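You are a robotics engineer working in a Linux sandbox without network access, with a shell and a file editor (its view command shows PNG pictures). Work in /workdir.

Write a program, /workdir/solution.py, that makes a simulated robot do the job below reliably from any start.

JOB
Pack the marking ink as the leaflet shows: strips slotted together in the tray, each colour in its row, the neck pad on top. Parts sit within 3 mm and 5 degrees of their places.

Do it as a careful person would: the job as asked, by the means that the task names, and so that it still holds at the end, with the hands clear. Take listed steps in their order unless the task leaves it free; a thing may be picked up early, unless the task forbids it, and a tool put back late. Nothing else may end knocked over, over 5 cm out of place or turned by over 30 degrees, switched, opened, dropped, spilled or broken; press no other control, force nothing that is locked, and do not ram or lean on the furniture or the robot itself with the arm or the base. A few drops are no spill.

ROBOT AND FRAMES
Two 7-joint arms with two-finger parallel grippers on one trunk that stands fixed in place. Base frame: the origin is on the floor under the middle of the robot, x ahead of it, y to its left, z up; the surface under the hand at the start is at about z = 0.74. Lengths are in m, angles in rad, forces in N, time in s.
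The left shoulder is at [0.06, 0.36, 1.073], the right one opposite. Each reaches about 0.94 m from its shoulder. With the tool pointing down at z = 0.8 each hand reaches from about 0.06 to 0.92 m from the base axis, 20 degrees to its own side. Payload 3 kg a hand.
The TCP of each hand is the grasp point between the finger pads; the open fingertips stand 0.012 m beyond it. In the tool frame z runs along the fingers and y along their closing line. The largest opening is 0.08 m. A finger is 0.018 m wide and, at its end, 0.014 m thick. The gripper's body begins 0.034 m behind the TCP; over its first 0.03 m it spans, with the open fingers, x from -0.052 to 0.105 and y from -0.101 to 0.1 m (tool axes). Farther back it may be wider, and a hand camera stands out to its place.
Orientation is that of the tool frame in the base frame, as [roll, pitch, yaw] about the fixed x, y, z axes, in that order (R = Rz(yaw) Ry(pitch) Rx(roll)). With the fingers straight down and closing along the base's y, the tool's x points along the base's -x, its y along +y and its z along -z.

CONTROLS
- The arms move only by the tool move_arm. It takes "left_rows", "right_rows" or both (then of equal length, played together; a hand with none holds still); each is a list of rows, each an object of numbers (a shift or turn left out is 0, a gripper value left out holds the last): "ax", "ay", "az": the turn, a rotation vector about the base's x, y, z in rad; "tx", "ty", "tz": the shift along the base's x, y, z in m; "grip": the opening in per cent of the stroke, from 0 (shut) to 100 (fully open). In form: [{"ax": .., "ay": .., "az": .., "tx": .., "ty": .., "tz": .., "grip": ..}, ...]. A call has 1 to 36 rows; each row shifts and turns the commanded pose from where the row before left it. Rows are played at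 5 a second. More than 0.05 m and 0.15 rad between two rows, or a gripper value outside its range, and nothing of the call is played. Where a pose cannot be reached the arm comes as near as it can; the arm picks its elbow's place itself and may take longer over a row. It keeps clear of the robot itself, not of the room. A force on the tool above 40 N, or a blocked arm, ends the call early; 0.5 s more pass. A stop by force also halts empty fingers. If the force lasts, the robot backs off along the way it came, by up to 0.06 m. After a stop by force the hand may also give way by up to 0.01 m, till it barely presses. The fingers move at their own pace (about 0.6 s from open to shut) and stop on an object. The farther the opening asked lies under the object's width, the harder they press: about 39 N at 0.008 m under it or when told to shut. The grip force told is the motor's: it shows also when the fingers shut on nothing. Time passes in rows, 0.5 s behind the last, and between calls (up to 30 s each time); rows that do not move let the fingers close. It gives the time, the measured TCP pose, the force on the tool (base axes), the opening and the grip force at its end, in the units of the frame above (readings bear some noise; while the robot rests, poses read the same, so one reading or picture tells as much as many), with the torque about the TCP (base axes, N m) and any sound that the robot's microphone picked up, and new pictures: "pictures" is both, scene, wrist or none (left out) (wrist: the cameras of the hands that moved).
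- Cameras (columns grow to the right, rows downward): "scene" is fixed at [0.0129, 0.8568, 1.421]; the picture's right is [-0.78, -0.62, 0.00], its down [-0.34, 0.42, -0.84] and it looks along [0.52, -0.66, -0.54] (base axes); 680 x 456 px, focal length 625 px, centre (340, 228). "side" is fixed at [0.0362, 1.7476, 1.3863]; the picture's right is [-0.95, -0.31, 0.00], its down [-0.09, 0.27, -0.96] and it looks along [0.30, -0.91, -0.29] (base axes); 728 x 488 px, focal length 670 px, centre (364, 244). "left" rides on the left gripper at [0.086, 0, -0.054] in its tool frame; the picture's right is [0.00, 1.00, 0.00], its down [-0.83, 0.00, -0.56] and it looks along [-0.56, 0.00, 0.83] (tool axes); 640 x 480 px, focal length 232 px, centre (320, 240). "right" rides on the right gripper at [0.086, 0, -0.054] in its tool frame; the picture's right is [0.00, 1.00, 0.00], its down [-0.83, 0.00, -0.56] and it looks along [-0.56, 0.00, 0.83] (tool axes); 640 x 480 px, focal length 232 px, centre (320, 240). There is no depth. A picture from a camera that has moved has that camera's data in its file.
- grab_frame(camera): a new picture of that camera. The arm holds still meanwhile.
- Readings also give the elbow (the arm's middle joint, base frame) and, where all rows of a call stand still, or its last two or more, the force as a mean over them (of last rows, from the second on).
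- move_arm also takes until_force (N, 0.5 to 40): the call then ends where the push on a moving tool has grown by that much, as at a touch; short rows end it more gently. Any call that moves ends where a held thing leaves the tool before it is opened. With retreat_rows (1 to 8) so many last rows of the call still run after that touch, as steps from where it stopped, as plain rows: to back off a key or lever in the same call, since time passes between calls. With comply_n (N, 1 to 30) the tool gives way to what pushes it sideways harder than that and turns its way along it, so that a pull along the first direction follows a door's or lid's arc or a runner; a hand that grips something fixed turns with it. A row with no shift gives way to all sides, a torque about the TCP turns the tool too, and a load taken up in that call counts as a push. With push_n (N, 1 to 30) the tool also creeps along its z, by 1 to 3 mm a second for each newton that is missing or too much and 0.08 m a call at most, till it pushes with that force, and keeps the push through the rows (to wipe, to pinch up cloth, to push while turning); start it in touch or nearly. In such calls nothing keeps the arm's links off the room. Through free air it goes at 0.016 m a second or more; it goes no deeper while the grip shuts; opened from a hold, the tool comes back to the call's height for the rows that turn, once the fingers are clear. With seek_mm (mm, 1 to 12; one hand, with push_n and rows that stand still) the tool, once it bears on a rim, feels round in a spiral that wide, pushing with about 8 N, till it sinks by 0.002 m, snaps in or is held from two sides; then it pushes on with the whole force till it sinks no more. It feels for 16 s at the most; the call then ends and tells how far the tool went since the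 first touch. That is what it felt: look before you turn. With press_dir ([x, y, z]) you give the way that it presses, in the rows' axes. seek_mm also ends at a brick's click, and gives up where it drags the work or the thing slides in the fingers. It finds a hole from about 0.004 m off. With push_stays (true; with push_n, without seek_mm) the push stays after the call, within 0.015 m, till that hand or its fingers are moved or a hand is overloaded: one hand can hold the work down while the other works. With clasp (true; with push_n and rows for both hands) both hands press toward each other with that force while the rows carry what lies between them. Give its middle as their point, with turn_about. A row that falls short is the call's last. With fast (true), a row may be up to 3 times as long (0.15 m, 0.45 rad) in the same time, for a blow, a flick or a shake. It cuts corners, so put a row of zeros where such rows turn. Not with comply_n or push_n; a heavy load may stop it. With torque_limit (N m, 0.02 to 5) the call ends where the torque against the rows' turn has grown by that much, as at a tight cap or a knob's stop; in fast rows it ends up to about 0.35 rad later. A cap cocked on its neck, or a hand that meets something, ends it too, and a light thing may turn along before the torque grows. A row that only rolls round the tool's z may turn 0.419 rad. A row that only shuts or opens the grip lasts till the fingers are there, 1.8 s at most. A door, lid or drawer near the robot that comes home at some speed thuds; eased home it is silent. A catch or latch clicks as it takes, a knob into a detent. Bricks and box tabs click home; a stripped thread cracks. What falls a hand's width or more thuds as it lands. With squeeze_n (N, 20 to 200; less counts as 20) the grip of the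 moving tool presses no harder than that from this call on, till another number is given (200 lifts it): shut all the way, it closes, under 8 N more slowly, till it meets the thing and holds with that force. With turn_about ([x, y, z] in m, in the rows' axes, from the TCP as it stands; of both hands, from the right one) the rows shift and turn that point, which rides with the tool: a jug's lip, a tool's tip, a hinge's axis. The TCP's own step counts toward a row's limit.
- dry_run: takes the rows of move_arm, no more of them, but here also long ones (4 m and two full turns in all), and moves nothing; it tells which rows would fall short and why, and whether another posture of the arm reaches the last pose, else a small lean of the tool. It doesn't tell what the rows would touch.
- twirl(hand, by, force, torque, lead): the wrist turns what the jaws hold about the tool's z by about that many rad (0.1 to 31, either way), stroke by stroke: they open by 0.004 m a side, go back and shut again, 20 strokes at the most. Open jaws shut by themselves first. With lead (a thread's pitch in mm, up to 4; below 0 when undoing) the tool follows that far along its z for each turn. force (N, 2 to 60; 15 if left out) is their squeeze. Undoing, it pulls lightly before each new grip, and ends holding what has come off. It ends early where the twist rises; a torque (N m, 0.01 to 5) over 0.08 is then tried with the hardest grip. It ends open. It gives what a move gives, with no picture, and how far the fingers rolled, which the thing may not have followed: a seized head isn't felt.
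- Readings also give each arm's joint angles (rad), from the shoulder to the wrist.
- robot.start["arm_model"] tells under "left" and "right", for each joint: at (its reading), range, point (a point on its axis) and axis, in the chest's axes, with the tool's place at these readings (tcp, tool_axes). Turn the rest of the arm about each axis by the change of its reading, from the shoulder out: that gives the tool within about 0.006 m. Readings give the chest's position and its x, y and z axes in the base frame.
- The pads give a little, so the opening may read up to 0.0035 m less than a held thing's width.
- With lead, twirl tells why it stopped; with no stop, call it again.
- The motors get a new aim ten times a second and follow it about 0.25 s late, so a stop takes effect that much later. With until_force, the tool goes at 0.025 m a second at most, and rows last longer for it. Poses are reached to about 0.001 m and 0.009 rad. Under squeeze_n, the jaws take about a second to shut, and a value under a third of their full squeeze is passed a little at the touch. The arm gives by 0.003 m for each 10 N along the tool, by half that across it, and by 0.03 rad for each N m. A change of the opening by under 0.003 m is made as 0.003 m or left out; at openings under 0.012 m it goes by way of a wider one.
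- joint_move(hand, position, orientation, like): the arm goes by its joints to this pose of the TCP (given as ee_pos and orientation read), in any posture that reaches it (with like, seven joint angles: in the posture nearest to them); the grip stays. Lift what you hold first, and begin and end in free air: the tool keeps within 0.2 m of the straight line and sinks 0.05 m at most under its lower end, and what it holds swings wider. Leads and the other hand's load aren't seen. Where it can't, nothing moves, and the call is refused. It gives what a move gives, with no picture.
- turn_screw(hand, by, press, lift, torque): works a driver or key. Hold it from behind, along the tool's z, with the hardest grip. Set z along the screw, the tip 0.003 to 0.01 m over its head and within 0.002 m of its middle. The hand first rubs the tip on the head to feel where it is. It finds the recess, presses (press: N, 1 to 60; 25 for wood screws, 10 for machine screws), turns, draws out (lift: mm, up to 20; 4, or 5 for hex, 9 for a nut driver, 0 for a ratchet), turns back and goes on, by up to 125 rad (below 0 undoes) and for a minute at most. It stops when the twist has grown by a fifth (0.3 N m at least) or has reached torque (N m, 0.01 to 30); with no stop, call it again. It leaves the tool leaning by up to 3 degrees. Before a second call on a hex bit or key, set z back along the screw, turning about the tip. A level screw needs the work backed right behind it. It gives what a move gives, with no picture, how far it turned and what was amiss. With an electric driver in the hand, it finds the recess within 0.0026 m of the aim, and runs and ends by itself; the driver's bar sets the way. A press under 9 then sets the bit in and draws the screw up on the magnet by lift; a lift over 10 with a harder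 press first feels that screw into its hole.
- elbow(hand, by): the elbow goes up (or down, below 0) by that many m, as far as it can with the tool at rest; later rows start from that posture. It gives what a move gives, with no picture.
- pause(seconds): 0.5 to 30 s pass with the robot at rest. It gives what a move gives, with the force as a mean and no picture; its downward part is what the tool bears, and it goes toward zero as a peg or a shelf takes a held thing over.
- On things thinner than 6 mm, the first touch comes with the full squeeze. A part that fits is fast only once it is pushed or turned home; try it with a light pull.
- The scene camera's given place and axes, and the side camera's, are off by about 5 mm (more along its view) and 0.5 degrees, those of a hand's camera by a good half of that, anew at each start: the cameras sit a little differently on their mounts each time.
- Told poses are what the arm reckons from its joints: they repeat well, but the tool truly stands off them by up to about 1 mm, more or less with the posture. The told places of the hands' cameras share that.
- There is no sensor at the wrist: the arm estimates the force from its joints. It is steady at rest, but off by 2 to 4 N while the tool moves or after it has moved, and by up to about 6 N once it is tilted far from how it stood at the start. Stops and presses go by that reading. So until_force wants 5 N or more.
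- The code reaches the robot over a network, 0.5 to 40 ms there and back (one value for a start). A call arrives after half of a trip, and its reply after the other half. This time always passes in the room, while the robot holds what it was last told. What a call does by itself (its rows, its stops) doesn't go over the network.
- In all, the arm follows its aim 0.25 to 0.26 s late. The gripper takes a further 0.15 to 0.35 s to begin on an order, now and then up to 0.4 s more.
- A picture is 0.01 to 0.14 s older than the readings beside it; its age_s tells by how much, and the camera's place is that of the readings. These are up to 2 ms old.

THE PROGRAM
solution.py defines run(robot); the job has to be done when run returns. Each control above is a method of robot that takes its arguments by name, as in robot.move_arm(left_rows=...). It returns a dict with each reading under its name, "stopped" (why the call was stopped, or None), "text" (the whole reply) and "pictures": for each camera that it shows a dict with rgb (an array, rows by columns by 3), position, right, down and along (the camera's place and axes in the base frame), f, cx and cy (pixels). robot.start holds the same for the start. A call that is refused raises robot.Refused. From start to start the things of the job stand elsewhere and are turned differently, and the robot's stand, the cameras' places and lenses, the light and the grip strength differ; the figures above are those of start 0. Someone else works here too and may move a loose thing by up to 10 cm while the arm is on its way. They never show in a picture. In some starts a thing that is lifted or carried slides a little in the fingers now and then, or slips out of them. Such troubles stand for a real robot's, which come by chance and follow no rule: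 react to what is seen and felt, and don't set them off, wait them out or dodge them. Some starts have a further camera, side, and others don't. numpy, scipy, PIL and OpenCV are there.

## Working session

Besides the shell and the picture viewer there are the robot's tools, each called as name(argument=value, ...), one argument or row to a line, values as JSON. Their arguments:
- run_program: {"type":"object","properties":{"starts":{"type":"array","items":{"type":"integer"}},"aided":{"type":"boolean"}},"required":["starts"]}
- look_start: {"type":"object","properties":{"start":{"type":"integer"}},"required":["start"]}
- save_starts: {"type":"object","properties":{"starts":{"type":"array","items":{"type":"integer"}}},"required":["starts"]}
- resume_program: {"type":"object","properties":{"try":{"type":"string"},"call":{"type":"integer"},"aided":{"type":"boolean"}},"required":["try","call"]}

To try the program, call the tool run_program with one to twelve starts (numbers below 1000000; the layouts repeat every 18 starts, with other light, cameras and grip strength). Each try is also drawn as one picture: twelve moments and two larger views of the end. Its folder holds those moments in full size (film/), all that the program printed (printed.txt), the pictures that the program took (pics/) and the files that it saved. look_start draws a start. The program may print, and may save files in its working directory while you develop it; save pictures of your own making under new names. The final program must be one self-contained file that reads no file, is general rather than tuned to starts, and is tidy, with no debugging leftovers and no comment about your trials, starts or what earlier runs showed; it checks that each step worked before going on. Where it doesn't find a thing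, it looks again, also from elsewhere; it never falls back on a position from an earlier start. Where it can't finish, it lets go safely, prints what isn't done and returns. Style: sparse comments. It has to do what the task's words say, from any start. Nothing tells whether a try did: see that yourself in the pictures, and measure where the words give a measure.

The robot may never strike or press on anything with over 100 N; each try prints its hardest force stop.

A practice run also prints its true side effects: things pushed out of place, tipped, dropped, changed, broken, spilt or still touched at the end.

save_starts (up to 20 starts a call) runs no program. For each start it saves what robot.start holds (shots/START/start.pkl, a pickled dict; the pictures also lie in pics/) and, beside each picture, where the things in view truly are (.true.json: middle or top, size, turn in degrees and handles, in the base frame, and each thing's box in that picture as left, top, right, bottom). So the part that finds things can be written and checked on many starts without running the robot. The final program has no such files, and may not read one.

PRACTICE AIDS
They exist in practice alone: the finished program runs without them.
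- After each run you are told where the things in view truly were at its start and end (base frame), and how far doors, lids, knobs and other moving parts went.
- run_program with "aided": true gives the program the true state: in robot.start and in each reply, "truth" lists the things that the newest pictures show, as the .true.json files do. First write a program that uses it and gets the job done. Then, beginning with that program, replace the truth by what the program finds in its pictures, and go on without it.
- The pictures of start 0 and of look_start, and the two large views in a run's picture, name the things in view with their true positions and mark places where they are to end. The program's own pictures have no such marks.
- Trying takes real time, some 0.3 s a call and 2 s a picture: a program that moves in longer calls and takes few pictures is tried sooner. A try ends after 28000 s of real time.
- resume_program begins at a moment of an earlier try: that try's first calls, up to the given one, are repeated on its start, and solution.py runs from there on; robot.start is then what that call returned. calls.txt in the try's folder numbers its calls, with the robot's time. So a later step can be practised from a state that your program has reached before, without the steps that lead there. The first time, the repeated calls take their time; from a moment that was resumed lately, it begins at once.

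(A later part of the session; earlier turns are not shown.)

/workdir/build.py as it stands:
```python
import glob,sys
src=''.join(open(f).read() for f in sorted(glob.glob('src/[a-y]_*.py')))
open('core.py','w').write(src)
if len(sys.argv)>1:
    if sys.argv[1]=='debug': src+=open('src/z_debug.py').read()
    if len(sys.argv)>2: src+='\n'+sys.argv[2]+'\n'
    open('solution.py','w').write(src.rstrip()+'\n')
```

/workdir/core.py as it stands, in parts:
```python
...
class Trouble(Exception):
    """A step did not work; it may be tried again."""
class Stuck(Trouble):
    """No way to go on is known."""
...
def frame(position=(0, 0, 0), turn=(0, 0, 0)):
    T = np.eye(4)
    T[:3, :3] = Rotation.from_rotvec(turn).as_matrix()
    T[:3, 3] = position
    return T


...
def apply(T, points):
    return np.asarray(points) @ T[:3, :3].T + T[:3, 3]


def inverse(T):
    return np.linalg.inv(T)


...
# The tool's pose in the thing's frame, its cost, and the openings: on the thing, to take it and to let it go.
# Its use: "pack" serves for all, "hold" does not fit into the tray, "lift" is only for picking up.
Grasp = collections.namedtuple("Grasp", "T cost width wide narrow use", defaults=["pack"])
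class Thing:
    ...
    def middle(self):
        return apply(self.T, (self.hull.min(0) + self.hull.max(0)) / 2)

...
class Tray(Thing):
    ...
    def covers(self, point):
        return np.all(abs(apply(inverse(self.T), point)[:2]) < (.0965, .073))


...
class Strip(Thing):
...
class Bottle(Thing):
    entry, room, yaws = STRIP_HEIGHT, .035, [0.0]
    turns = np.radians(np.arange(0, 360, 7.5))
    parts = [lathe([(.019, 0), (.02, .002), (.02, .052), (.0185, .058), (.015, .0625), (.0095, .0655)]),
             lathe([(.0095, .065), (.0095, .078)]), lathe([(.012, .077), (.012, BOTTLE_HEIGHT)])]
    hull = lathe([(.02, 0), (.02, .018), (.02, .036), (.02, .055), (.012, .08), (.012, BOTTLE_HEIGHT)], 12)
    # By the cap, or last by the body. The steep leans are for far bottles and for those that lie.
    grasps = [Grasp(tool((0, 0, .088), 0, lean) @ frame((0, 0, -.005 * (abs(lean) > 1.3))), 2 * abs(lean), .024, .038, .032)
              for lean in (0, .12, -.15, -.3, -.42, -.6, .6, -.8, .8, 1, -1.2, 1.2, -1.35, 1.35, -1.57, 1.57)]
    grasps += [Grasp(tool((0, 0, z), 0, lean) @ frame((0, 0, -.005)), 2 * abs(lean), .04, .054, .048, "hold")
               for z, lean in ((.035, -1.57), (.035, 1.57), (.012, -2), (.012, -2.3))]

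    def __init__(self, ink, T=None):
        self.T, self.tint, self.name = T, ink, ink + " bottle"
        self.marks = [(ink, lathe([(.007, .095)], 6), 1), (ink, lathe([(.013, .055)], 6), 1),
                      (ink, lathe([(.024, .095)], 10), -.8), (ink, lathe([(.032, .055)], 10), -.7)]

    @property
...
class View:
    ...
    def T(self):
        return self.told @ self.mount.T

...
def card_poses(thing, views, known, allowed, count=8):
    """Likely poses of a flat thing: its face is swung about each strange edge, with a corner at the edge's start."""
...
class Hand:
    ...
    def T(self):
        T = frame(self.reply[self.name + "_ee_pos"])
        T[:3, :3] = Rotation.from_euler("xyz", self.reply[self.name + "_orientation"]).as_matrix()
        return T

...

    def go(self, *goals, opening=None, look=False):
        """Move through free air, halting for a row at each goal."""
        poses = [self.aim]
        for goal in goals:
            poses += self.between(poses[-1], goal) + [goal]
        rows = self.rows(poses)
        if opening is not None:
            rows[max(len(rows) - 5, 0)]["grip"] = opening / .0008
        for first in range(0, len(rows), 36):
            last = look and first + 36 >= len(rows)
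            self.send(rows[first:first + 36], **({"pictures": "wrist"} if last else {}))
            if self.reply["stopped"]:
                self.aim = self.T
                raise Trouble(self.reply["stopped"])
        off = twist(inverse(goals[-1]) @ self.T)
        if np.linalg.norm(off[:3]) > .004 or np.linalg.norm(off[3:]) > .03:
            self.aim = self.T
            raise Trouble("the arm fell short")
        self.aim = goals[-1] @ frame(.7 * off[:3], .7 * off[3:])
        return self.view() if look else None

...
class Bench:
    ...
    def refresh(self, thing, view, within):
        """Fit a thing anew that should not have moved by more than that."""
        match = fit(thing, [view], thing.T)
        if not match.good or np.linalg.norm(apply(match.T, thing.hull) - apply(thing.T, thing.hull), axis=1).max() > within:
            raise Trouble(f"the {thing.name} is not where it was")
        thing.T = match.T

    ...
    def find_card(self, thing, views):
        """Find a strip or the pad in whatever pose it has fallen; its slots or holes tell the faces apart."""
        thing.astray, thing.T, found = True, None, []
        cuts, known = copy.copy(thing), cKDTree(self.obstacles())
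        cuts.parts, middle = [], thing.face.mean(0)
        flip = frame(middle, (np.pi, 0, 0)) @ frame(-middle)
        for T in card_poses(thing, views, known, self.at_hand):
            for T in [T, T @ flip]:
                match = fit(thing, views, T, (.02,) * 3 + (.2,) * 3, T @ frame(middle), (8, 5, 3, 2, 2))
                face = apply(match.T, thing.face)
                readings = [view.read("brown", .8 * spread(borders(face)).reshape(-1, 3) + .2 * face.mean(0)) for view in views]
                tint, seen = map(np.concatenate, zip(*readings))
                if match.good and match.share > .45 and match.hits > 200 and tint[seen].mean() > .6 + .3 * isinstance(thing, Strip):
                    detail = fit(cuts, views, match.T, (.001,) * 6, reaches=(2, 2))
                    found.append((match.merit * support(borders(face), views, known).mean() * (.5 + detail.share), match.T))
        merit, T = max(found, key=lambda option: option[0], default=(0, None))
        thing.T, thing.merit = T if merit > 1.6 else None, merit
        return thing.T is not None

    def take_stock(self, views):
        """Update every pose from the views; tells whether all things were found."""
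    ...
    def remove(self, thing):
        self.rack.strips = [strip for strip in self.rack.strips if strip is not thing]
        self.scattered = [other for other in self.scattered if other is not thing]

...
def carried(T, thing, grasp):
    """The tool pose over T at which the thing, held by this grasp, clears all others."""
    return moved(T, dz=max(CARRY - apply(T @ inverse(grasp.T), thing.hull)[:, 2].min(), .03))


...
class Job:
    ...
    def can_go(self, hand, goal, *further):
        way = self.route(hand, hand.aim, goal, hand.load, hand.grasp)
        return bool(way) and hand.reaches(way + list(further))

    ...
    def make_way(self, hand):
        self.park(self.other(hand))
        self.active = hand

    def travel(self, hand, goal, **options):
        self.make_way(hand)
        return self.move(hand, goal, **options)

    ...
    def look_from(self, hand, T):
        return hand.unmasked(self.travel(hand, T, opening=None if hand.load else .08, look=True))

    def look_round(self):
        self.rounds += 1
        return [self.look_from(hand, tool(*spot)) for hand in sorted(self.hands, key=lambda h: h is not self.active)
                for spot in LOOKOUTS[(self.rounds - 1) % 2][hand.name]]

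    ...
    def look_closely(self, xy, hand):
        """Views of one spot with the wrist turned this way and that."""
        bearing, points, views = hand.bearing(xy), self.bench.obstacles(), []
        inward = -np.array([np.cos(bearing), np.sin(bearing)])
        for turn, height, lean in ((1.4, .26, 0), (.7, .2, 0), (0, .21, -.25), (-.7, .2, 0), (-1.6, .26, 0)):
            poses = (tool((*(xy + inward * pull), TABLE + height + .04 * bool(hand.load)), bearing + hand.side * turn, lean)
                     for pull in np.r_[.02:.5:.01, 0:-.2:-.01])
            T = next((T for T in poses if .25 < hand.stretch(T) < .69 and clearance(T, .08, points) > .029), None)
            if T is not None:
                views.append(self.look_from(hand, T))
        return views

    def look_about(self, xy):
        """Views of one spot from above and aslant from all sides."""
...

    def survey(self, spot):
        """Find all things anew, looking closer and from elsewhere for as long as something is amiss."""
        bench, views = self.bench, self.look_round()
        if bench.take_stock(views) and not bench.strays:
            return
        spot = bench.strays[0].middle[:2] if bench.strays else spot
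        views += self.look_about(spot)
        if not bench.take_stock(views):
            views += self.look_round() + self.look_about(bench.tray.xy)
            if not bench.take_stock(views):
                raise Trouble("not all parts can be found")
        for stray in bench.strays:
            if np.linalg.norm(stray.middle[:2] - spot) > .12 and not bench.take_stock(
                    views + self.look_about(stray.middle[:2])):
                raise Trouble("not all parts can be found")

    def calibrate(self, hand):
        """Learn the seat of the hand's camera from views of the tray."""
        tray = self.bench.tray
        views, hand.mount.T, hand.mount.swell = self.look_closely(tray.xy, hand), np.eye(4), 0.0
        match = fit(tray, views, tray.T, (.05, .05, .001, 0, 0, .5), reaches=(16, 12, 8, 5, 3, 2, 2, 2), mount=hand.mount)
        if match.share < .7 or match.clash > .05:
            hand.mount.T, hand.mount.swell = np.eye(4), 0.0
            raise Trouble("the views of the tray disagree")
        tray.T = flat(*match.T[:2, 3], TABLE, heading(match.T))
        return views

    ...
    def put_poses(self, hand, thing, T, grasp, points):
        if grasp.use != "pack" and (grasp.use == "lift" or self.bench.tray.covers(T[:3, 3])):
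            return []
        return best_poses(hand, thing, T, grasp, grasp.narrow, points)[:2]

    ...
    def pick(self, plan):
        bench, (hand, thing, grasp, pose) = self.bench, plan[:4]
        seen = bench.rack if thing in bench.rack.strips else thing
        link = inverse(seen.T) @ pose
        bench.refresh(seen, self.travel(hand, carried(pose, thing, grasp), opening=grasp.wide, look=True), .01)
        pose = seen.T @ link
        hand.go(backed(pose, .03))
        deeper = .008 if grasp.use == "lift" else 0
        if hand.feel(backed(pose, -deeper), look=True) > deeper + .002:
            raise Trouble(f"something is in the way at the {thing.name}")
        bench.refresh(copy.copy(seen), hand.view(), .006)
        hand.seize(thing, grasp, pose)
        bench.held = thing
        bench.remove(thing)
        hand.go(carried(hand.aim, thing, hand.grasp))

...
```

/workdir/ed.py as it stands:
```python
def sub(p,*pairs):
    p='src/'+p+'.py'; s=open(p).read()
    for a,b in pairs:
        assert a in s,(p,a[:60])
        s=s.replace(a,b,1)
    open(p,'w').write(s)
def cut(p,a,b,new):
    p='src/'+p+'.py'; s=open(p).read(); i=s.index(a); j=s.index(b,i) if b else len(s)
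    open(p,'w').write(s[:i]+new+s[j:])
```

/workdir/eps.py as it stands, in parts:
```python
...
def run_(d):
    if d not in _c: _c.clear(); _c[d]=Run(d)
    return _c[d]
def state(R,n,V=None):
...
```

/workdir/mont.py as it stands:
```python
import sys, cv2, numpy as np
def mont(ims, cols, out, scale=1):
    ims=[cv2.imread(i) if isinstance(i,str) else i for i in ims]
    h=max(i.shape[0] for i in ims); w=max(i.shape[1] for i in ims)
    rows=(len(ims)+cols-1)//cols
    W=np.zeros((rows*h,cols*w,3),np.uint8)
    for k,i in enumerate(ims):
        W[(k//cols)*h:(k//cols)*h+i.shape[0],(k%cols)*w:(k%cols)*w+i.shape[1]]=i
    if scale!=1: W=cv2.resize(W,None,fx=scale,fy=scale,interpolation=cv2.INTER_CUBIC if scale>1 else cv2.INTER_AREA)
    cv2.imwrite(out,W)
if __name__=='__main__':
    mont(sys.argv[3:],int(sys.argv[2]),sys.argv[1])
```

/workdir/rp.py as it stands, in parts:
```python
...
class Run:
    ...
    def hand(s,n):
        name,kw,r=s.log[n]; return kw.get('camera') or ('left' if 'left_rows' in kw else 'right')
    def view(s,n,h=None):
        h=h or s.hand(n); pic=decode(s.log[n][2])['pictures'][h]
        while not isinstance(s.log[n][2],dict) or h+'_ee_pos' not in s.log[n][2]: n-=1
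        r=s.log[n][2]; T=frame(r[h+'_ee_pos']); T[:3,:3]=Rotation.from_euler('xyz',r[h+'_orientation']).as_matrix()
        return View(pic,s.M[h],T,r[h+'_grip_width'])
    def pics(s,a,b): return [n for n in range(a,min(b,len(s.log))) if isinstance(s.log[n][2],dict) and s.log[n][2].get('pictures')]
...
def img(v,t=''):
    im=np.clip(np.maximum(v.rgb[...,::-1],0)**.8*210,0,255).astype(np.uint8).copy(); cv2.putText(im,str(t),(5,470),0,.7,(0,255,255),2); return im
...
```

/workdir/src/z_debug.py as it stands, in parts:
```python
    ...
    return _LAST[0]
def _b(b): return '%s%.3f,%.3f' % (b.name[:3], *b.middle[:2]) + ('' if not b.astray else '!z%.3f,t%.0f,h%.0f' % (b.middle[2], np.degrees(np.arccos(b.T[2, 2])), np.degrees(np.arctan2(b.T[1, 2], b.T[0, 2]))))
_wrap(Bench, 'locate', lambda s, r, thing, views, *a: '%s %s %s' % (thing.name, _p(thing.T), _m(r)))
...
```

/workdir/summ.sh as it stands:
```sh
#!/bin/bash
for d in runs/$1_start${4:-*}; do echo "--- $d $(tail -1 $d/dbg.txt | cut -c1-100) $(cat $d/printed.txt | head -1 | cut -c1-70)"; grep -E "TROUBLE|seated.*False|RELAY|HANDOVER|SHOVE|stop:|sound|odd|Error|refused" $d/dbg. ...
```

```bash
cd /workdir && for s in 36 42 43; do grep -B4 "is not where" runs/016_start$s/dbg.txt | head -5 | cut -c1-150; done; grep -B3 "rack is not" runs/016_start40/dbg.txt;  grep -B2 "fell short" runs/016_start36/dbg.txt | cut -c1-150; sed -n '/FORCED DROP 162/,/^202/p' runs/016_start40/dbg.txt | grep take_stock;  python - <<'E'
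import sys; sys.path.insert(0,'/workdir')
from rp import *
o=[]
for d,a,b in (('016_start36',101,105),('016_start42',57,61),('016_start43',137,141)):
    R=Run(d); o+=[img(R.view(n),n) for n in R.pics(a,b)[-2:]]
mont(o[::2]+o[1::2],3,'v/a.png')
E
```

```text
101 264s choose == left long strip grasp 2.50 lean -0.00/-0.00 roll 0.00 pick 0.490 put 0.000
102 268s refresh long strip (0.6219,0.4918,0.7771,89.3) s0.95 c0.01 h312 d0.4
104 272s feel 0.0 F[1.8, 0.0, 1.9]
104 272s refresh long strip (0.6196,0.4895,0.7771,89.2) s0.30 c0.59 h67 d3.2
!! TROUBLE 104 271.5 step the long strip is not where it was
57 124s choose == left long strip grasp 0.00 lean 0.49/-0.00 roll 0.00 pick 0.436 put 0.549
58 137s refresh long strip (0.5739,0.1959,0.7836,87.5) s0.89 c0.00 h207 d8.3
60 140s feel 0.0 F[-1.3, 0.0, 2.1]
60 140s refresh long strip (0.5733,0.1892,0.7836,87.6) s0.71 c0.14 h151 d6.7
!! TROUBLE 60 140.1 step the long strip is not where it was
137 284s choose == right short strip grasp 2.90 lean -0.13/-0.13 roll -0.05 pick 0.681 put 0.000
138 290s refresh short strip (0.4991,0.3033,0.7642,-70.4) s0.90 c0.02 h180 d0.9
140 293s feel 0.0 F[0.7, 1.1, -0.1]
140 293s refresh short strip (0.4993,0.2987,0.7642,-70.0) s0.17 c0.63 h29 d4.6
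!! TROUBLE 140 293.2 step the short strip is not where it was
104 239s refresh strip rack (0.4139,0.2229,0.7400,-63.3) s0.59 c0.04 h316 d2.8
106 242s feel 0.0 F[1.1, -1.2, 1.6]
106 242s refresh strip rack (0.4144,0.2235,0.7400,-63.2) s0.32 c0.14 h223 d0.8
!! TROUBLE 106 242.5 step the strip rack is not where it was
227 558s locate neck pad (0.4087,0.2557,0.7400,103.4) s0.73 c0.01 h1023
227 558s take_stock False 
!! TROUBLE 237 579.7 survey the arm fell short
168 372s take_stock False 
182 399s take_stock False 
```

View /workdir/v/a.png

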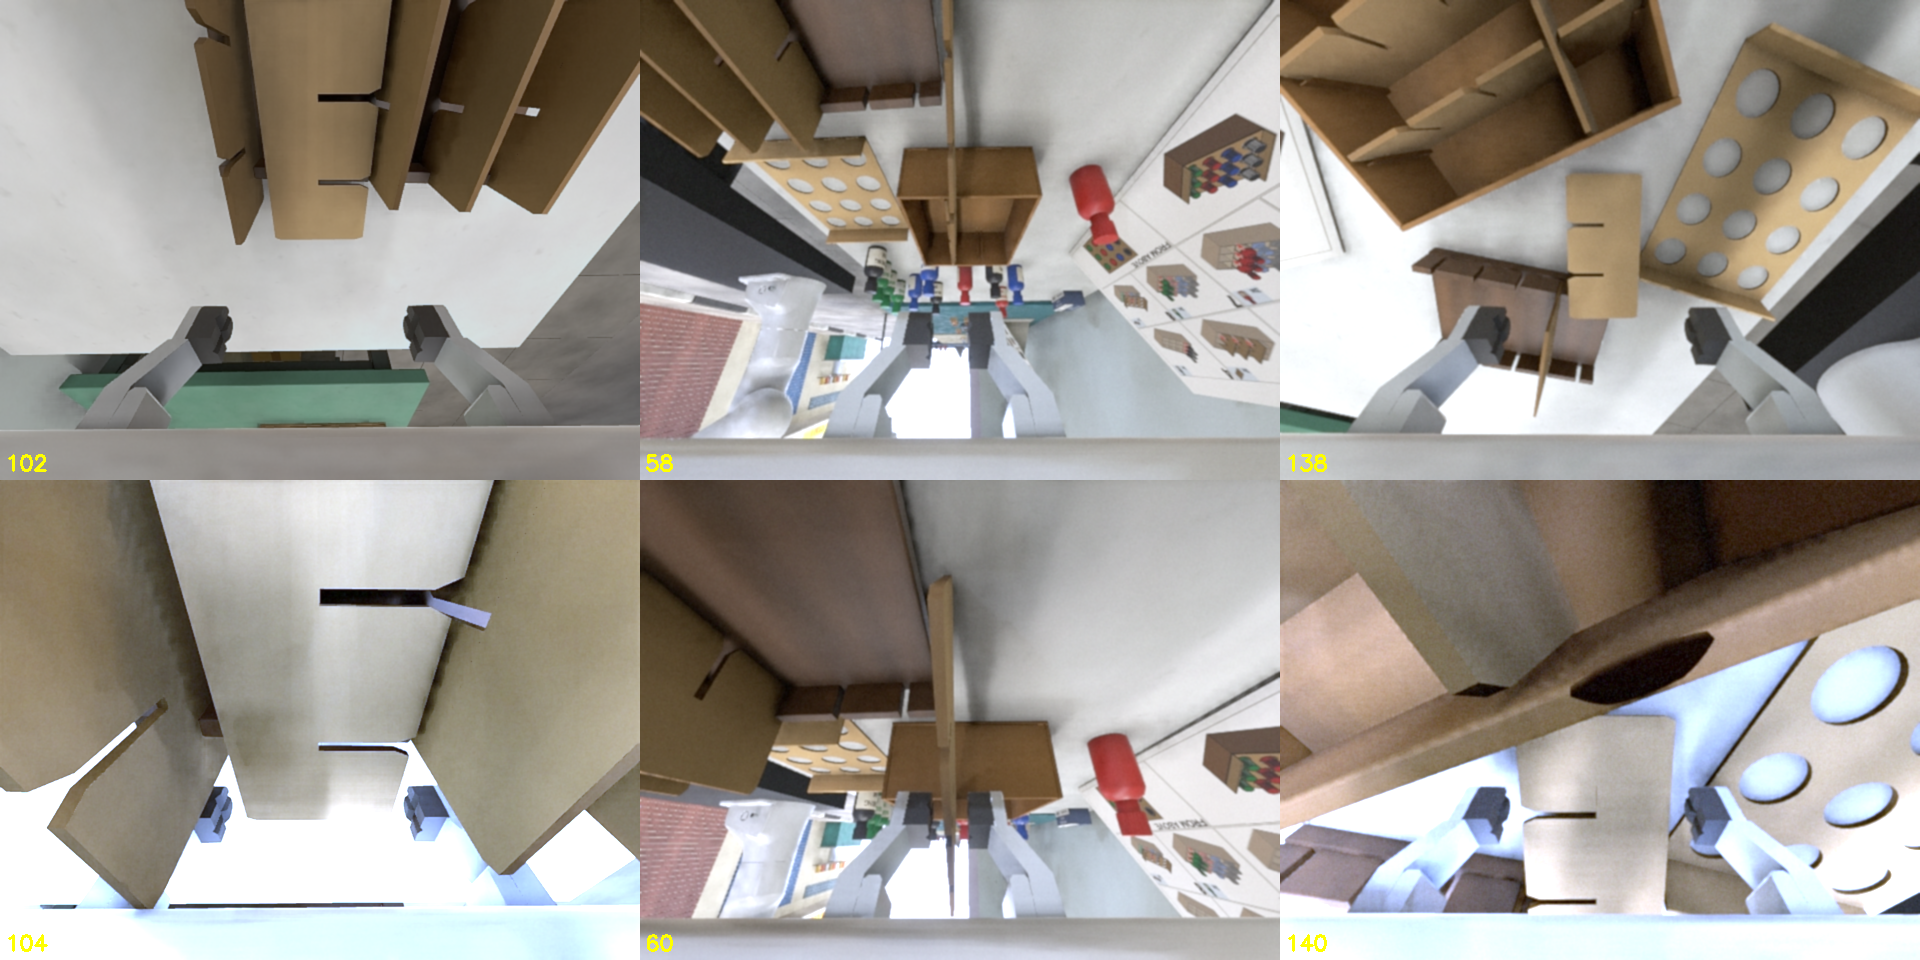

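```bash
cd /workdir && python - <<'E'
from ed import *
sub('b_things',('''# Its use: "pack" serves for all, "hold" does not fit into the tray, "lift" is only for picking up.''',
'''# Its use: "pack" serves for all, "stand" not in the tray, "hold" not for putting down, "lift" only for picking up.'''),
('.04, .054, .048, "hold")','.04, .054, .048, "stand")'))
sub('f_job',('''        if grasp.use != "pack" and (grasp.use == "lift" or self.bench.tray.covers(T[:3, 3])):''',
'''        if grasp.use != "pack" and (grasp.use != "stand" or self.bench.tray.covers(T[:3, 3])):'''),
('''        link = inverse(seen.T) @ pose
        bench.refresh(seen, self.travel(hand, carried(pose, thing, grasp), opening=grasp.wide, look=True), .01)
        pose = seen.T @ link
''','''        link, fallen_card = inverse(seen.T) @ pose, thing.astray and thing.tint == "card"
        view = self.travel(hand, carried(pose, thing, grasp), opening=grasp.wide, look=True)
        # A single view places a fallen card less well than the many that found it.
        bench.refresh(copy.copy(seen) if fallen_card else seen, view, .02 if fallen_card else .01)
        pose = seen.T @ link
'''),
('''        bench.refresh(copy.copy(seen), hand.view(), .006)
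''','''        if not fallen_card:
            bench.refresh(copy.copy(seen), hand.view(), .006)
'''),
('''        inward = -np.array([np.cos(bearing), np.sin(bearing)])
        for turn, height''','''        inward = -np.array([np.cos(bearing), np.sin(bearing)])
        self.make_way(hand)
        for turn, height'''),
('''            if T is not None:
                views.append''','''            if T is not None and self.can_go(hand, T):
                views.append'''))
sub('e_job',('''        for T in card_poses(thing, views, known, self.at_hand):
''','''        for T in card_poses(thing, views, known, self.at_hand) + self.rack.vacant * isinstance(thing, Strip):
'''))
sub('z_debug',('np.arccos(b.T[2, 2])','np.arccos(min(b.T[2, 2], 1))'))
E
python build.py; cat > t45.py <<'E'
from eps import *
import core
for d,a,b in (('016_start40',163,183),('016_start42',235,256),('016_start40',219,240),('016_start40',35,55),('016_start42',61,82)):
  R=run_(d)
  for k in (4,14):
    V=[R.view(n) for n in R.pics(a,b)][:k]; B,left=state(R,a-3,V); B,left=state(R,b,V); res=[]
    if not left:
        g=[s for s in B.rack.strips if s.name[0]=='s'][-1]; B.rack.strips.remove(g); left=[dict(name=g.name,centre=apply(B.rack.T@g.slot,(0,0,.033)))]
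    st=Strip(left[0]['name'][0]=='l'); ok=B.find_card(st,V); print(d,a,len(V),ok,round(st.merit,1),ok and (st.middle-left[0]['centre']).round(3))
E
python t45.py; python - <<'E'
import sys; sys.path.insert(0,'/workdir')
from rp import *
R=Run('016_start36'); print(R.log[237][2]['text'][:300], R.log[236][0])
E
```

```text
016_start40 163 4 False 0 False
016_start40 163 13 True 2.8 [-0.     0.     0.002]
016_start42 235 4 False 0 False
016_start42 235 13 True 2.0 [-0.     0.     0.002]
016_start40 219 4 False 0.6 False
016_start40 219 13 True 3.6 [ 0.    -0.     0.001]
016_start40 35 4 True 5.3 [0.002 0.    0.002]
016_start40 35 13 True 8.7 [ 0.    -0.     0.002]
016_start42 61 4 False 0 False
016_start42 61 13 True 5.4 [-0.    -0.     0.001]
clock: 579.7
left_ee_pos: [0.6856, 0.721, 0.9499]
left_orientation: [3.138, 0.002, 2.339]
left_contact_force: [0.0, -1.3, -0.8]
left_wrist_torque: [0.39, -0.18, -0.12]
left_grip_width: 0.0798
left_grip_force: 0.1
left_joint angles: [-2.854, -1.401, 1.567, 1.34, 1.408, 1.609, -1.859]
left_elbow: [0.3 dry_run
```

```bash
cd /workdir && python - <<'E'
from ed import *
cut('f_job','    def survey','    def calibrate','''    def survey(self, mishap):
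        """Find all things anew, looking closer and from elsewhere for as long as something is amiss."""
        bench, views, visited = self.bench, self.look_round(), []
        for _ in range(6):
            complete = bench.take_stock(views)
            spots = [stray.middle[:2] for stray in bench.strays] + ([] if complete else [mishap, bench.tray.xy])
            spots = [spot for spot in spots if all(np.linalg.norm(spot - other) > .12 for other in visited)]
            if complete and not spots:
                return
            visited += spots[:1]
            views += self.look_about(spots[0]) if spots else self.look_round()
        raise Stuck("not all parts can be found")

''')
sub('f_job',('opening=None if hand.load else .08, look=True))','opening=None if hand.load else .08, look=True, exact=False))'))
sub('d_hand',('def go(self, *goals, opening=None, look=False):','def go(self, *goals, opening=None, look=False, exact=True):'),
('''        if np.linalg.norm(off[:3]) > .004 or np.linalg.norm(off[3:]) > .03:
            self.aim = self.T
            raise Trouble("the arm fell short")
        self.aim = goals[-1] @ frame(.7 * off[:3], .7 * off[3:])
''','''        short = np.linalg.norm(off[:3]) > .004 or np.linalg.norm(off[3:]) > .03
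        self.aim = self.T if short else goals[-1] @ frame(.7 * off[:3], .7 * off[3:])
        if short and exact:
            raise Trouble("the arm fell short")
'''))
E
python build.py debug "_DROPS,_MAX={'bottle':.25},3"
```

```text
(no output)
```

run_program(
  starts=[56,61,46,51,48,45],
  aided=true,
)

```text
start 56: the program ran to its end; ended at 822 s after 432 calls; force stops 0; side effects: none; picture: runs/017_start56/film.png
truly, at the start (base frame, m): bottle tray middle [0.733, 0.082, 0.775], turned -87.0 degrees; long strip middle [0.775, 0.384, 0.785], turned -85.0 degrees; long strip middle [0.815, 0.387, 0.785], turned -85.0 degrees; short strip middle [0.656, 0.373, 0.785], turned -85.0 degrees; short strip middle [0.696, 0.377, 0.785], turned -85.0 degrees; short strip middle [0.736, 0.38, 0.785], turned -85.0 degrees; black marking ink bottle middle [0.466, -0.072, 0.788], turned -43.0 degrees; black marking ink bottle middle [0.763, -0.214, 0.788], turned -179.0 degrees; black marking ink bottle middle [0.476, -0.171, 0.788], turned 8.0 degrees; blue marking ink bottle middle [0.853, 0.051, 0.788], turned 23.0 degrees; blue marking ink bottle middle [0.531, 0.012, 0.788], turned -134.0 degrees; blue marking ink bottle middle [0.567, -0.246, 0.788], turned -170.0 degrees; red marking ink bottle middle [0.668, -0.092, 0.788], turned 23.0 degrees; red marking ink bottle middle [0.593, -0.121, 0.788], turned 21.0 degrees; red marking ink bottle middle [0.918, -0.154, 0.788], turned 88.0 degrees; green marking ink bottle middle [0.665, -0.171, 0.788], turned -39.0 degrees
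truly, at the end (base frame, m): bottle tray middle [0.736, 0.081, 0.775], turned -87.0 degrees; long strip middle [0.713, 0.08, 0.777], turned -87.0 degrees; long strip middle [0.76, 0.083, 0.777], turned -87.0 degrees; short strip middle [0.734, 0.128, 0.777], turned 4.0 degrees; short strip middle [0.736, 0.082, 0.777], turned 3.0 degrees; short strip middle [0.74, 0.034, 0.777], turned 3.0 degrees; black marking ink bottle middle [0.733, 0.152, 0.792], turned -17.0 degrees; black marking ink bottle middle [0.78, 0.153, 0.792], turned -130.0 degrees; black marking ink bottle middle [0.685, 0.148, 0.792], turned 41.0 degrees; blue marking ink bottle middle [0.736, 0.105, 0.792], turned 79.0 degrees; blue marking ink bottle middle [0.783, 0.108, 0.792], turned 51.0 degrees; blue marking ink bottle middle [0.688, 0.102, 0.792], turned -137.0 degrees; red marking ink bottle middle [0.739, 0.056, 0.792], turned 19.0 degrees; red marking ink bottle middle [0.692, 0.056, 0.792], turned 25.0 degrees; red marking ink bottle middle [0.786, 0.058, 0.792], turned 152.0 degrees; green marking ink bottle middle [0.741, 0.011, 0.792], turned -6.0 degrees

start 61: the program ran to its end; ended at 500 s after 268 calls; force stops 0; side effects: none; picture: runs/017_start61/film.png
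truly, at the start (base frame, m): bottle tray middle [0.586, 0.184, 0.775], turned 43.0 degrees; long strip middle [0.563, 0.423, 0.785], turned -83.0 degrees; long strip middle [0.603, 0.427, 0.785], turned -83.0 degrees; short strip middle [0.444, 0.409, 0.785], turned -83.0 degrees; short strip middle [0.484, 0.413, 0.785], turned -83.0 degrees; short strip middle [0.523, 0.418, 0.785], turned -83.0 degrees; black marking ink bottle middle [0.752, -0.054, 0.788], turned -125.0 degrees; black marking ink bottle middle [0.806, -0.169, 0.788], turned 95.0 degrees; black marking ink bottle middle [0.719, -0.148, 0.788], turned -157.0 degrees; blue marking ink bottle middle [0.641, 0.011, 0.788], turned 89.0 degrees; blue marking ink bottle middle [0.459, -0.027, 0.788], turned 109.0 degrees; blue marking ink bottle middle [0.337, -0.133, 0.788], turned -144.0 degrees; red marking ink bottle middle [0.626, -0.289, 0.788], turned -174.0 degrees; red marking ink bottle middle [0.56, -0.101, 0.788], turned -87.0 degrees; red marking ink bottle middle [0.46, -0.141, 0.788], turned 165.0 degrees; green marking ink bottle middle [0.581, 0.001, 0.788], turned 94.0 degrees
truly, at the end (base frame, m): bottle tray middle [0.589, 0.184, 0.775], turned 44.0 degrees; long strip middle [0.604, 0.167, 0.777], turned 43.0 degrees; long strip middle [0.572, 0.201, 0.777], turned 43.0 degrees; short strip middle [0.622, 0.216, 0.777], turned -46.0 degrees; short strip middle [0.588, 0.184, 0.777], turned -46.0 degrees; short strip middle [0.554, 0.152, 0.777], turned -46.0 degrees; black marking ink bottle middle [0.607, 0.265, 0.792], turned -134.0 degrees; black marking ink bottle middle [0.641, 0.233, 0.792], turned 146.0 degrees; black marking ink bottle middle [0.673, 0.198,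 0.792], turned 44.0 degrees; blue marking ink bottle middle [0.637, 0.168, 0.792], turned 118.0 degrees; blue marking ink bottle middle [0.606, 0.2, 0.792], turned 152.0 degrees; blue marking ink bottle middle [0.573, 0.235, 0.792], turned -85.0 degrees; red marking ink bottle middle [0.604, 0.136, 0.792], turned 177.0 degrees; red marking ink bottle middle [0.571, 0.167, 0.792], turned -43.0 degrees; red marking ink bottle middle [0.54, 0.203, 0.792], turned -144.0 degrees; green marking ink bottle middle [0.569, 0.103, 0.792], turned 99.0 degrees

start 46: the program ran to its end; ended at 682 s after 329 calls; force stops 0; side effects: none; picture: runs/017_start46/film.png
truly, at the start (base frame, m): bottle tray middle [0.78, 0.053, 0.775], turned 118.0 degrees; long strip middle [0.713, 0.327, 0.785], turned -116.0 degrees; long strip middle [0.749, 0.31, 0.785], turned -116.0 degrees; short strip middle [0.605, 0.379, 0.785], turned -116.0 degrees; short strip middle [0.641, 0.362, 0.785], turned -116.0 degrees; short strip middle [0.677, 0.344, 0.785], turned -116.0 degrees; black marking ink bottle middle [0.873, -0.283, 0.788], turned 135.0 degrees; black marking ink bottle middle [0.823, -0.414, 0.788], turned -171.0 degrees; black marking ink bottle middle [0.756, -0.144, 0.788], turned -7.0 degrees; blue marking ink bottle middle [0.803, -0.341, 0.788], turned -81.0 degrees; blue marking ink bottle middle [0.52, -0.194, 0.788], turned 118.0 degrees; blue marking ink bottle middle [0.504, -0.286, 0.788], turned 87.0 degrees; red marking ink bottle middle [0.689, -0.415, 0.788], turned -11.0 degrees; red marking ink bottle middle [0.485, -0.054, 0.788], turned 134.0 degrees; red marking ink bottle middle [0.739, -0.248, 0.788], turned 148.0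 degrees; green marking ink bottle middle [0.845, -0.12, 0.788], turned 151.0 degrees
truly, at the end (base frame, m): bottle tray middle [0.782, 0.051, 0.775], turned 117.0 degrees; long strip middle [0.761, 0.04, 0.777], turned 117.0 degrees; long strip middle [0.803, 0.062, 0.777], turned 117.0 degrees; short strip middle [0.76, 0.093, 0.777], turned -153.0 degrees; short strip middle [0.781, 0.051, 0.777], turned -153.0 degrees; short strip middle [0.803, 0.009, 0.777], turned 27.0 degrees; black marking ink bottle middle [0.791, 0.135, 0.792], turned 27.0 degrees; black marking ink bottle middle [0.749, 0.115, 0.792], turned -137.0 degrees; black marking ink bottle middle [0.708, 0.093, 0.792], turned 21.0 degrees; blue marking ink bottle middle [0.813, 0.093, 0.792], turned -24.0 degrees; blue marking ink bottle middle [0.729, 0.05, 0.792], turned 146.0 degrees; blue marking ink bottle middle [0.771, 0.073, 0.792], turned 121.0 degrees; red marking ink bottle middle [0.791, 0.029, 0.792], turned 159.0 degrees; red marking ink bottle middle [0.752, 0.009, 0.792], turned 147.0 degrees; red marking ink bottle middle [0.835, 0.052, 0.792], turned 25.0 degrees; green marking ink bottle middle [0.856, 0.01, 0.792], turned -1.0 degrees

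start 51: the program ran to its end; ended at 1254 s after 532 calls; force stops 0; side effects: none; picture: runs/017_start51/film.png
truly, at the start (base frame, m): bottle tray middle [0.677, 0.136, 0.775], turned -178.0 degrees; long strip middle [0.656, 0.351, 0.785], turned -90.0 degrees; long strip middle [0.696, 0.351, 0.785], turned -90.0 degrees; short strip middle [0.536, 0.352, 0.785], turned -90.0 degrees; short strip middle [0.576, 0.351, 0.785], turned -90.0 degrees; short strip middle [0.616, 0.351, 0.785], turned -90.0 degrees; black marking ink bottle middle [0.824, -0.131, 0.788], turned 9.0 degrees; black marking ink bottle middle [0.66, -0.163, 0.788], turned -24.0 degrees; black marking ink bottle middle [0.719, -0.235, 0.788], turned -169.0 degrees; blue marking ink bottle middle [0.636, -0.071, 0.788], turned 86.0 degrees; blue marking ink bottle middle [0.821, -0.207, 0.788], turned -5.0 degrees; blue marking ink bottle middle [0.597, -0.382, 0.788], turned -20.0 degrees; red marking ink bottle middle [0.685, -0.36, 0.788], turned -62.0 degrees; red marking ink bottle middle [0.622, 0.0, 0.788], turned -103.0 degrees; red marking ink bottle middle [0.531, -0.247, 0.788], turned -144.0 degrees; green marking ink bottle middle [0.446, -0.107, 0.788], turned -14.0 degrees
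truly, at the end (base frame, m): bottle tray middle [0.682, 0.137, 0.775], turned -177.0 degrees; long strip middle [0.681, 0.16, 0.777], turned 3.0 degrees; long strip middle [0.684, 0.113, 0.777], turned 3.0 degrees; short strip middle [0.635, 0.134, 0.777], turned -87.0 degrees; short strip middle [0.683, 0.136, 0.777], turned -87.0 degrees; short strip middle [0.729, 0.138, 0.777], turned -87.0 degrees; black marking ink bottle middle [0.711, -0.005, 0.76], turned -59.0 degrees; black marking ink bottle middle [0.749, 0.187, 0.792], turned 2.0 degrees; black marking ink bottle middle [0.729, -0.172, 0.76], turned 172.0 degrees; blue marking ink bottle middle [0.636, -0.071, 0.788], turned 86.0 degrees; blue marking ink bottle middle [0.379, -0.19, 0.788], turned 78.0 degrees; blue marking ink bottle middle [0.597, -0.382, 0.788], turned -20.0 degrees; red marking ink bottle middle [0.685, -0.36, 0.788], turned -62.0 degrees; red marking ink bottle middle [0.622, 0.0, 0.788], turned -103.0 degrees; red marking ink bottle middle [0.531, -0.247, 0.788], turned -144.0 degrees; green marking ink bottle middle [0.446, -0.107, 0.788], turned -14.0 degrees
Stopped, since the black bottle is not where it was. Not packed: 2 x black bottle, 3 x blue bottle, 3 x red bottle, 3 x green bottle, 1 x neck pad

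start 48: the program ran to its end; ended at 596 s after 294 calls; force stops 0; side effects: none; picture: runs/017_start48/film.png
truly, at the start (base frame, m): bottle tray middle [0.645, 0.154, 0.775], turned -124.0 degrees; long strip middle [0.629, 0.393, 0.785], turned -125.0 degrees; long strip middle [0.662, 0.37, 0.785], turned -125.0 degrees; short strip middle [0.531, 0.462, 0.785], turned -125.0 degrees; short strip middle [0.564, 0.439, 0.785], turned -125.0 degrees; short strip middle [0.597, 0.416, 0.785], turned -125.0 degrees; black marking ink bottle middle [0.807, 0.001, 0.788], turned 62.0 degrees; black marking ink bottle middle [0.592, -0.185, 0.788], turned -71.0 degrees; black marking ink bottle middle [0.52, -0.29, 0.788], turned 57.0 degrees; blue marking ink bottle middle [0.765, -0.122, 0.788], turned -18.0 degrees; blue marking ink bottle middle [0.516, -0.074, 0.788], turned -124.0 degrees; blue marking ink bottle middle [0.41, -0.254, 0.788], turned -44.0 degrees; red marking ink bottle middle [0.686, -0.016, 0.788], turned -130.0 degrees; red marking ink bottle middle [0.433, -0.092, 0.788], turned -170.0 degrees; red marking ink bottle middle [0.36, -0.092, 0.788], turned -154.0 degrees; green marking ink bottle middle [0.366, 0.004, 0.788], turned 132.0 degrees
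truly, at the end (base frame, m): bottle tray middle [0.646, 0.153, 0.775], turned -125.0 degrees; long strip middle [0.627, 0.166, 0.777], turned -125.0 degrees; long strip middle [0.666, 0.139, 0.777], turned 55.0 degrees; short strip middle [0.62, 0.114, 0.777], turned 146.0 degrees; short strip middle [0.647, 0.153, 0.777], turned 146.0 degrees; short strip middle [0.673, 0.191, 0.777], turned 146.0 degrees; black marking ink bottle middle [0.687, 0.212, 0.792], turned -169.0 degrees; black marking ink bottle middle [0.65, 0.237, 0.792], turned -39.0 degrees; black marking ink bottle middle [0.732, 0.054, 0.76], turned -112.0 degrees; blue marking ink bottle middle [0.424, -0.024, 0.788], turned 12.0 degrees; blue marking ink bottle middle [0.516, -0.074, 0.788], turned -124.0 degrees; blue marking ink bottle middle [0.41, -0.254, 0.788], turned -44.0 degrees; red marking ink bottle middle [0.485, 0.006, 0.788], turned -138.0 degrees; red marking ink bottle middle [0.433, -0.092, 0.788], turned -170.0 degrees; red marking ink bottle middle [0.36, -0.092, 0.788], turned -154.0 degrees; green marking ink bottle middle [0.366, 0.004, 0.788], turned 132.0 degrees
Stopped, since no hand can take the black bottle. Not packed: 1 x black bottle, 3 x blue bottle, 3 x red bottle, 3 x green bottle, 1 x neck pad

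start 45: the program ran to its end; ended at 587 s after 319 calls; force stops 0; side effects: none; picture: runs/017_start45/film.png
truly, at the start (base frame, m): bottle tray middle [0.541, 0.07, 0.775], turned -9.0 degrees; long strip middle [0.528, 0.344, 0.785], turned -67.0 degrees; long strip middle [0.565, 0.359, 0.785], turned -67.0 degrees; short strip middle [0.418, 0.297, 0.785], turned -67.0 degrees; short strip middle [0.455, 0.313, 0.785], turned -67.0 degrees; short strip middle [0.491, 0.328, 0.785], turned -67.0 degrees; black marking ink bottle middle [0.48, -0.226, 0.788], turned -102.0 degrees; black marking ink bottle middle [0.588, -0.361, 0.788], turned 133.0 degrees; black marking ink bottle middle [0.564, -0.103, 0.788], turned 105.0 degrees; blue marking ink bottle middle [0.685, -0.26, 0.788], turned -171.0 degrees; blue marking ink bottle middle [0.263, -0.085, 0.788], turned 174.0 degrees; blue marking ink bottle middle [0.298, -0.22, 0.788], turned -37.0 degrees; red marking ink bottle middle [0.397, -0.245, 0.788], turned -108.0 degrees; red marking ink bottle middle [0.665, -0.123, 0.788], turned 106.0 degrees; red marking ink bottle middle [0.487, -0.377, 0.788], turned -146.0 degrees; green marking ink bottle middle [0.426, -0.135, 0.788], turned 167.0 degrees
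truly, at the end (base frame, m): bottle tray middle [0.543, 0.07, 0.775], turned -8.0 degrees; long strip middle [0.546, 0.093, 0.777], turned -8.0 degrees; long strip middle [0.539, 0.046, 0.777], turned -8.0 degrees; short strip middle [0.496, 0.076, 0.777], turned -98.0 degrees; short strip middle [0.542, 0.069, 0.777], turned -98.0 degrees; short strip middle [0.589, 0.063, 0.777], turned -98.0 degrees; black marking ink bottle middle [0.48, 0.125, 0.792], turned -75.0 degrees; black marking ink bottle middle [0.467, 0.034, 0.792], turned 178.0 degrees; black marking ink bottle middle [0.473, 0.079, 0.792], turned 97.0 degrees; blue marking ink bottle middle [0.527, 0.12, 0.792], turned -141.0 degrees; blue marking ink bottle middle [0.513, 0.026, 0.792], turned -171.0 degrees; blue marking ink bottle middle [0.519, 0.072, 0.792], turned -1.0 degrees; red marking ink bottle middle [0.566, 0.066, 0.792], turned -93.0 degrees; red marking ink bottle middle [0.559, 0.021, 0.792], turned 121.0 degrees; red marking ink bottle middle [0.573, 0.113, 0.792], turned -13.0 degrees; green marking ink bottle middle [0.619, 0.106, 0.792], turned -164.0 degrees
```

```bash
cd /workdir; sed -i "s/s\/\['(),\]\/\/g/s\/['()]\/\/g; s\/, \/ \/g/" summ.sh; ./summ.sh 017 140 34
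```

```text
--- runs/017_start45 END 319 586.5 
   stop: 88 150.7 stopped in row 3 left hand: the held thing left the tool; the commanded pose is now the measured o
!! 88 150.7 step stopped in row 3 left hand: the held thing left the tool; the commanded pose is now the measured one
94 168s [] seen 
FORCED DROP 110 black bottle 0 4
116 209s [] seen 
FORCED DROP 188 red bottle 1 4
217 391s [red m [0.543 -0.414 0.76] -123.0 90] seen red0.543,-0.413!z0.761,t89,h-33
240 445s RELAY 0.5450,-0.1150,0.7400,90.0
   stop: 257 472.7 stopped in row 4 right hand: the held thing left the tool; the commanded pose is now the measured 
!! 257 472.7 step stopped in row 4 right hand: the held thing left the tool; the commanded pose is now the measured one
263 486s [] seen 
--- runs/017_start46 END 329 681.7 
117 236s RELAY 0.6650,-0.0850,0.7400,22.5
164 328s RELAY 0.4850,-0.2050,0.7400,22.5
FORCED DROP 204 red bottle 0 4
210 430s [] seen 
223 457s RELAY 0.4850,-0.0700,0.7400,37.5
FORCED DROP 241 green bottle 2 4
247 514s [] seen 
FORCED DROP 265 green bottle 5 24
271 563s [] seen 
295 617s RELAY 0.4850,-0.0850,0.7400,30.0
--- runs/017_start48 END 294 596.2 Stopped, since no hand can take the black bottle. Not packed: 1 x blac
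!! 75 142.8 step the strip rack is not where it was
105 195s [] seen 
!! 109 203.4 step the strip rack is not where it was
116 218s [] seen 
FORCED DROP 145 black bottle 8 14
183 347s [black [0.732 0.054 0.76] -112.0 90] seen bla0.733,0.053!z0.760,t90,h-22
194 382s drag SHOVE False
205 401s RELAY 0.4850,0.0050,0.7400,-37.5
205 401s make_room RELAY room for bla0.733,0.053!z0.760,t90,h-22
205 401s drag SHOVE False
217 425s RELAY 0.6200,-0.1300,0.7400,22.5
217 425s make_room RELAY room for bla0.733,0.053!z0.760,t90,h-22
217 425s drag SHOVE False
228 444s RELAY 0.4250,-0.0250,0.7400,45.0
228 444s make_room RELAY room for bla0.733,0.053!z0.760,t90,h-22
228 444s drag SHOVE False
228 444s drag SHOVE False
!! 228 444.3 make_room no hand can take the black bottle
293 571s [black [0.732 0.054 0.76] -112.0 90] seen bla0.732,0.053!z0.761,t90,h-22
293 571s drag SHOVE False
293 571s drag SHOVE False
!! 293 571.2 make_room no hand can take the black bottle
--- runs/017_start51 END 532 1254.0 Stopped, since the black bottle is not where it was. Not packed: 2 x b
FORCED DROP 99 black bottle 0 4
124 225s [black [0.729 -0.172 0.76] 172.0 90] seen bla0.730,-0.171!z0.760,t89,h83
   stop: 131 245.6 stopped in row 6 right hand: the held thing left the tool; the commanded pose is now the measured 
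!! 131 245.6 step stopped in row 6 right hand: the held thing left the tool; the commanded pose is now the measured one
174 330s [black [0.711 -0.005 0.76] -59.0 90 black [0.729 -0.172 0.76] 172.0 90] seen bla0.730,-0.171!z0.760,t89,h83 bla0.711,-0.004!z0.761,
185 364s RELAY 0.3800,-0.1900,0.7400,97.5
185 364s make_room RELAY room for bla0.730,-0.171!z0.760,t89,h83
!! 189 372.9 step the black bottle is not where it was
267 557s [black [0.711 -0.005 0.76] -59.0 90 black [0.729 -0.172 0.76] 172.0 90] seen bla0.729,-0.171!z0.758,t89,h83 bla0.711,-0.005!z0.760,
!! 271 589.5 step the black bottle is not where it was
355 781s [black [0.711 -0.005 0.76] -59.0 90 black [0.729 -0.172 0.76] 172.0 90] seen bla0.729,-0.171!z0.758,t89,h83 bla0.711,-0.005!z0.760,
!! 359 814.2 step the black bottle is not where it was
437 988s [black [0.711 -0.005 0.76] -59.0 90 black [0.729 -0.172 0.76] 172.0 90] seen bla0.729,-0.171!z0.758,t89,h83 bla0.711,-0.005!z0.760,
!! 441 1025.7 step the black bottle is not where it was
525 1213s [black [0.711 -0.005 0.76] -59.0 90 black [0.729 -0.172 0.76] 172.0 90] seen bla0.729,-0.171!z0.758,t89,h83 bla0.711,-0.005!z0.760
!! 529 1247.9 step the black bottle is not where it was
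--- runs/017_start56 END 432 821.9 
117 214s RELAY 0.4400,-0.0700,0.7400,37.5
FORCED DROP 134 blue bottle 2 4
163 300s [blue  [0.577 -0.04 0.76] -138.0 90] seen blu0.578,-0.039!z0.760,t91,h-48
!! 167 317.1 step the blue bottle is not where it was
196 366s [blue  [0.577 -0.04 0.76] -138.0 90] seen blu0.578,-0.040!z0.760,t89,h-48
240 464s HO right s0.73 c0.00 h301 cost 0.0 true [0.2 0.3 -0.0] tilt 62
!! 281 537.2 the arm fell short
324 614s [red m [0.45 0.048 0.76] 50.0 90] seen red0.451,0.048!z0.760,t90,h140
343 656s HO left s0.78 c0.07 h273 cost 1.2 true [1.6 -0.2 -1.5] tilt 32
!! 348 658.4 the arm fell short
353 672s [red m [0.307 -0.5 1.072] 115.0 34] seen 
360 687s RELAY 0.5000,0.0050,0.7400,37.5
!! 372 710.4 seated the tray is not where it was
377 725s [] seen 
--- runs/017_start61 END 268 499.5 
FORCED DROP 110 black bottle 1 4
133 253s [] seen 
```

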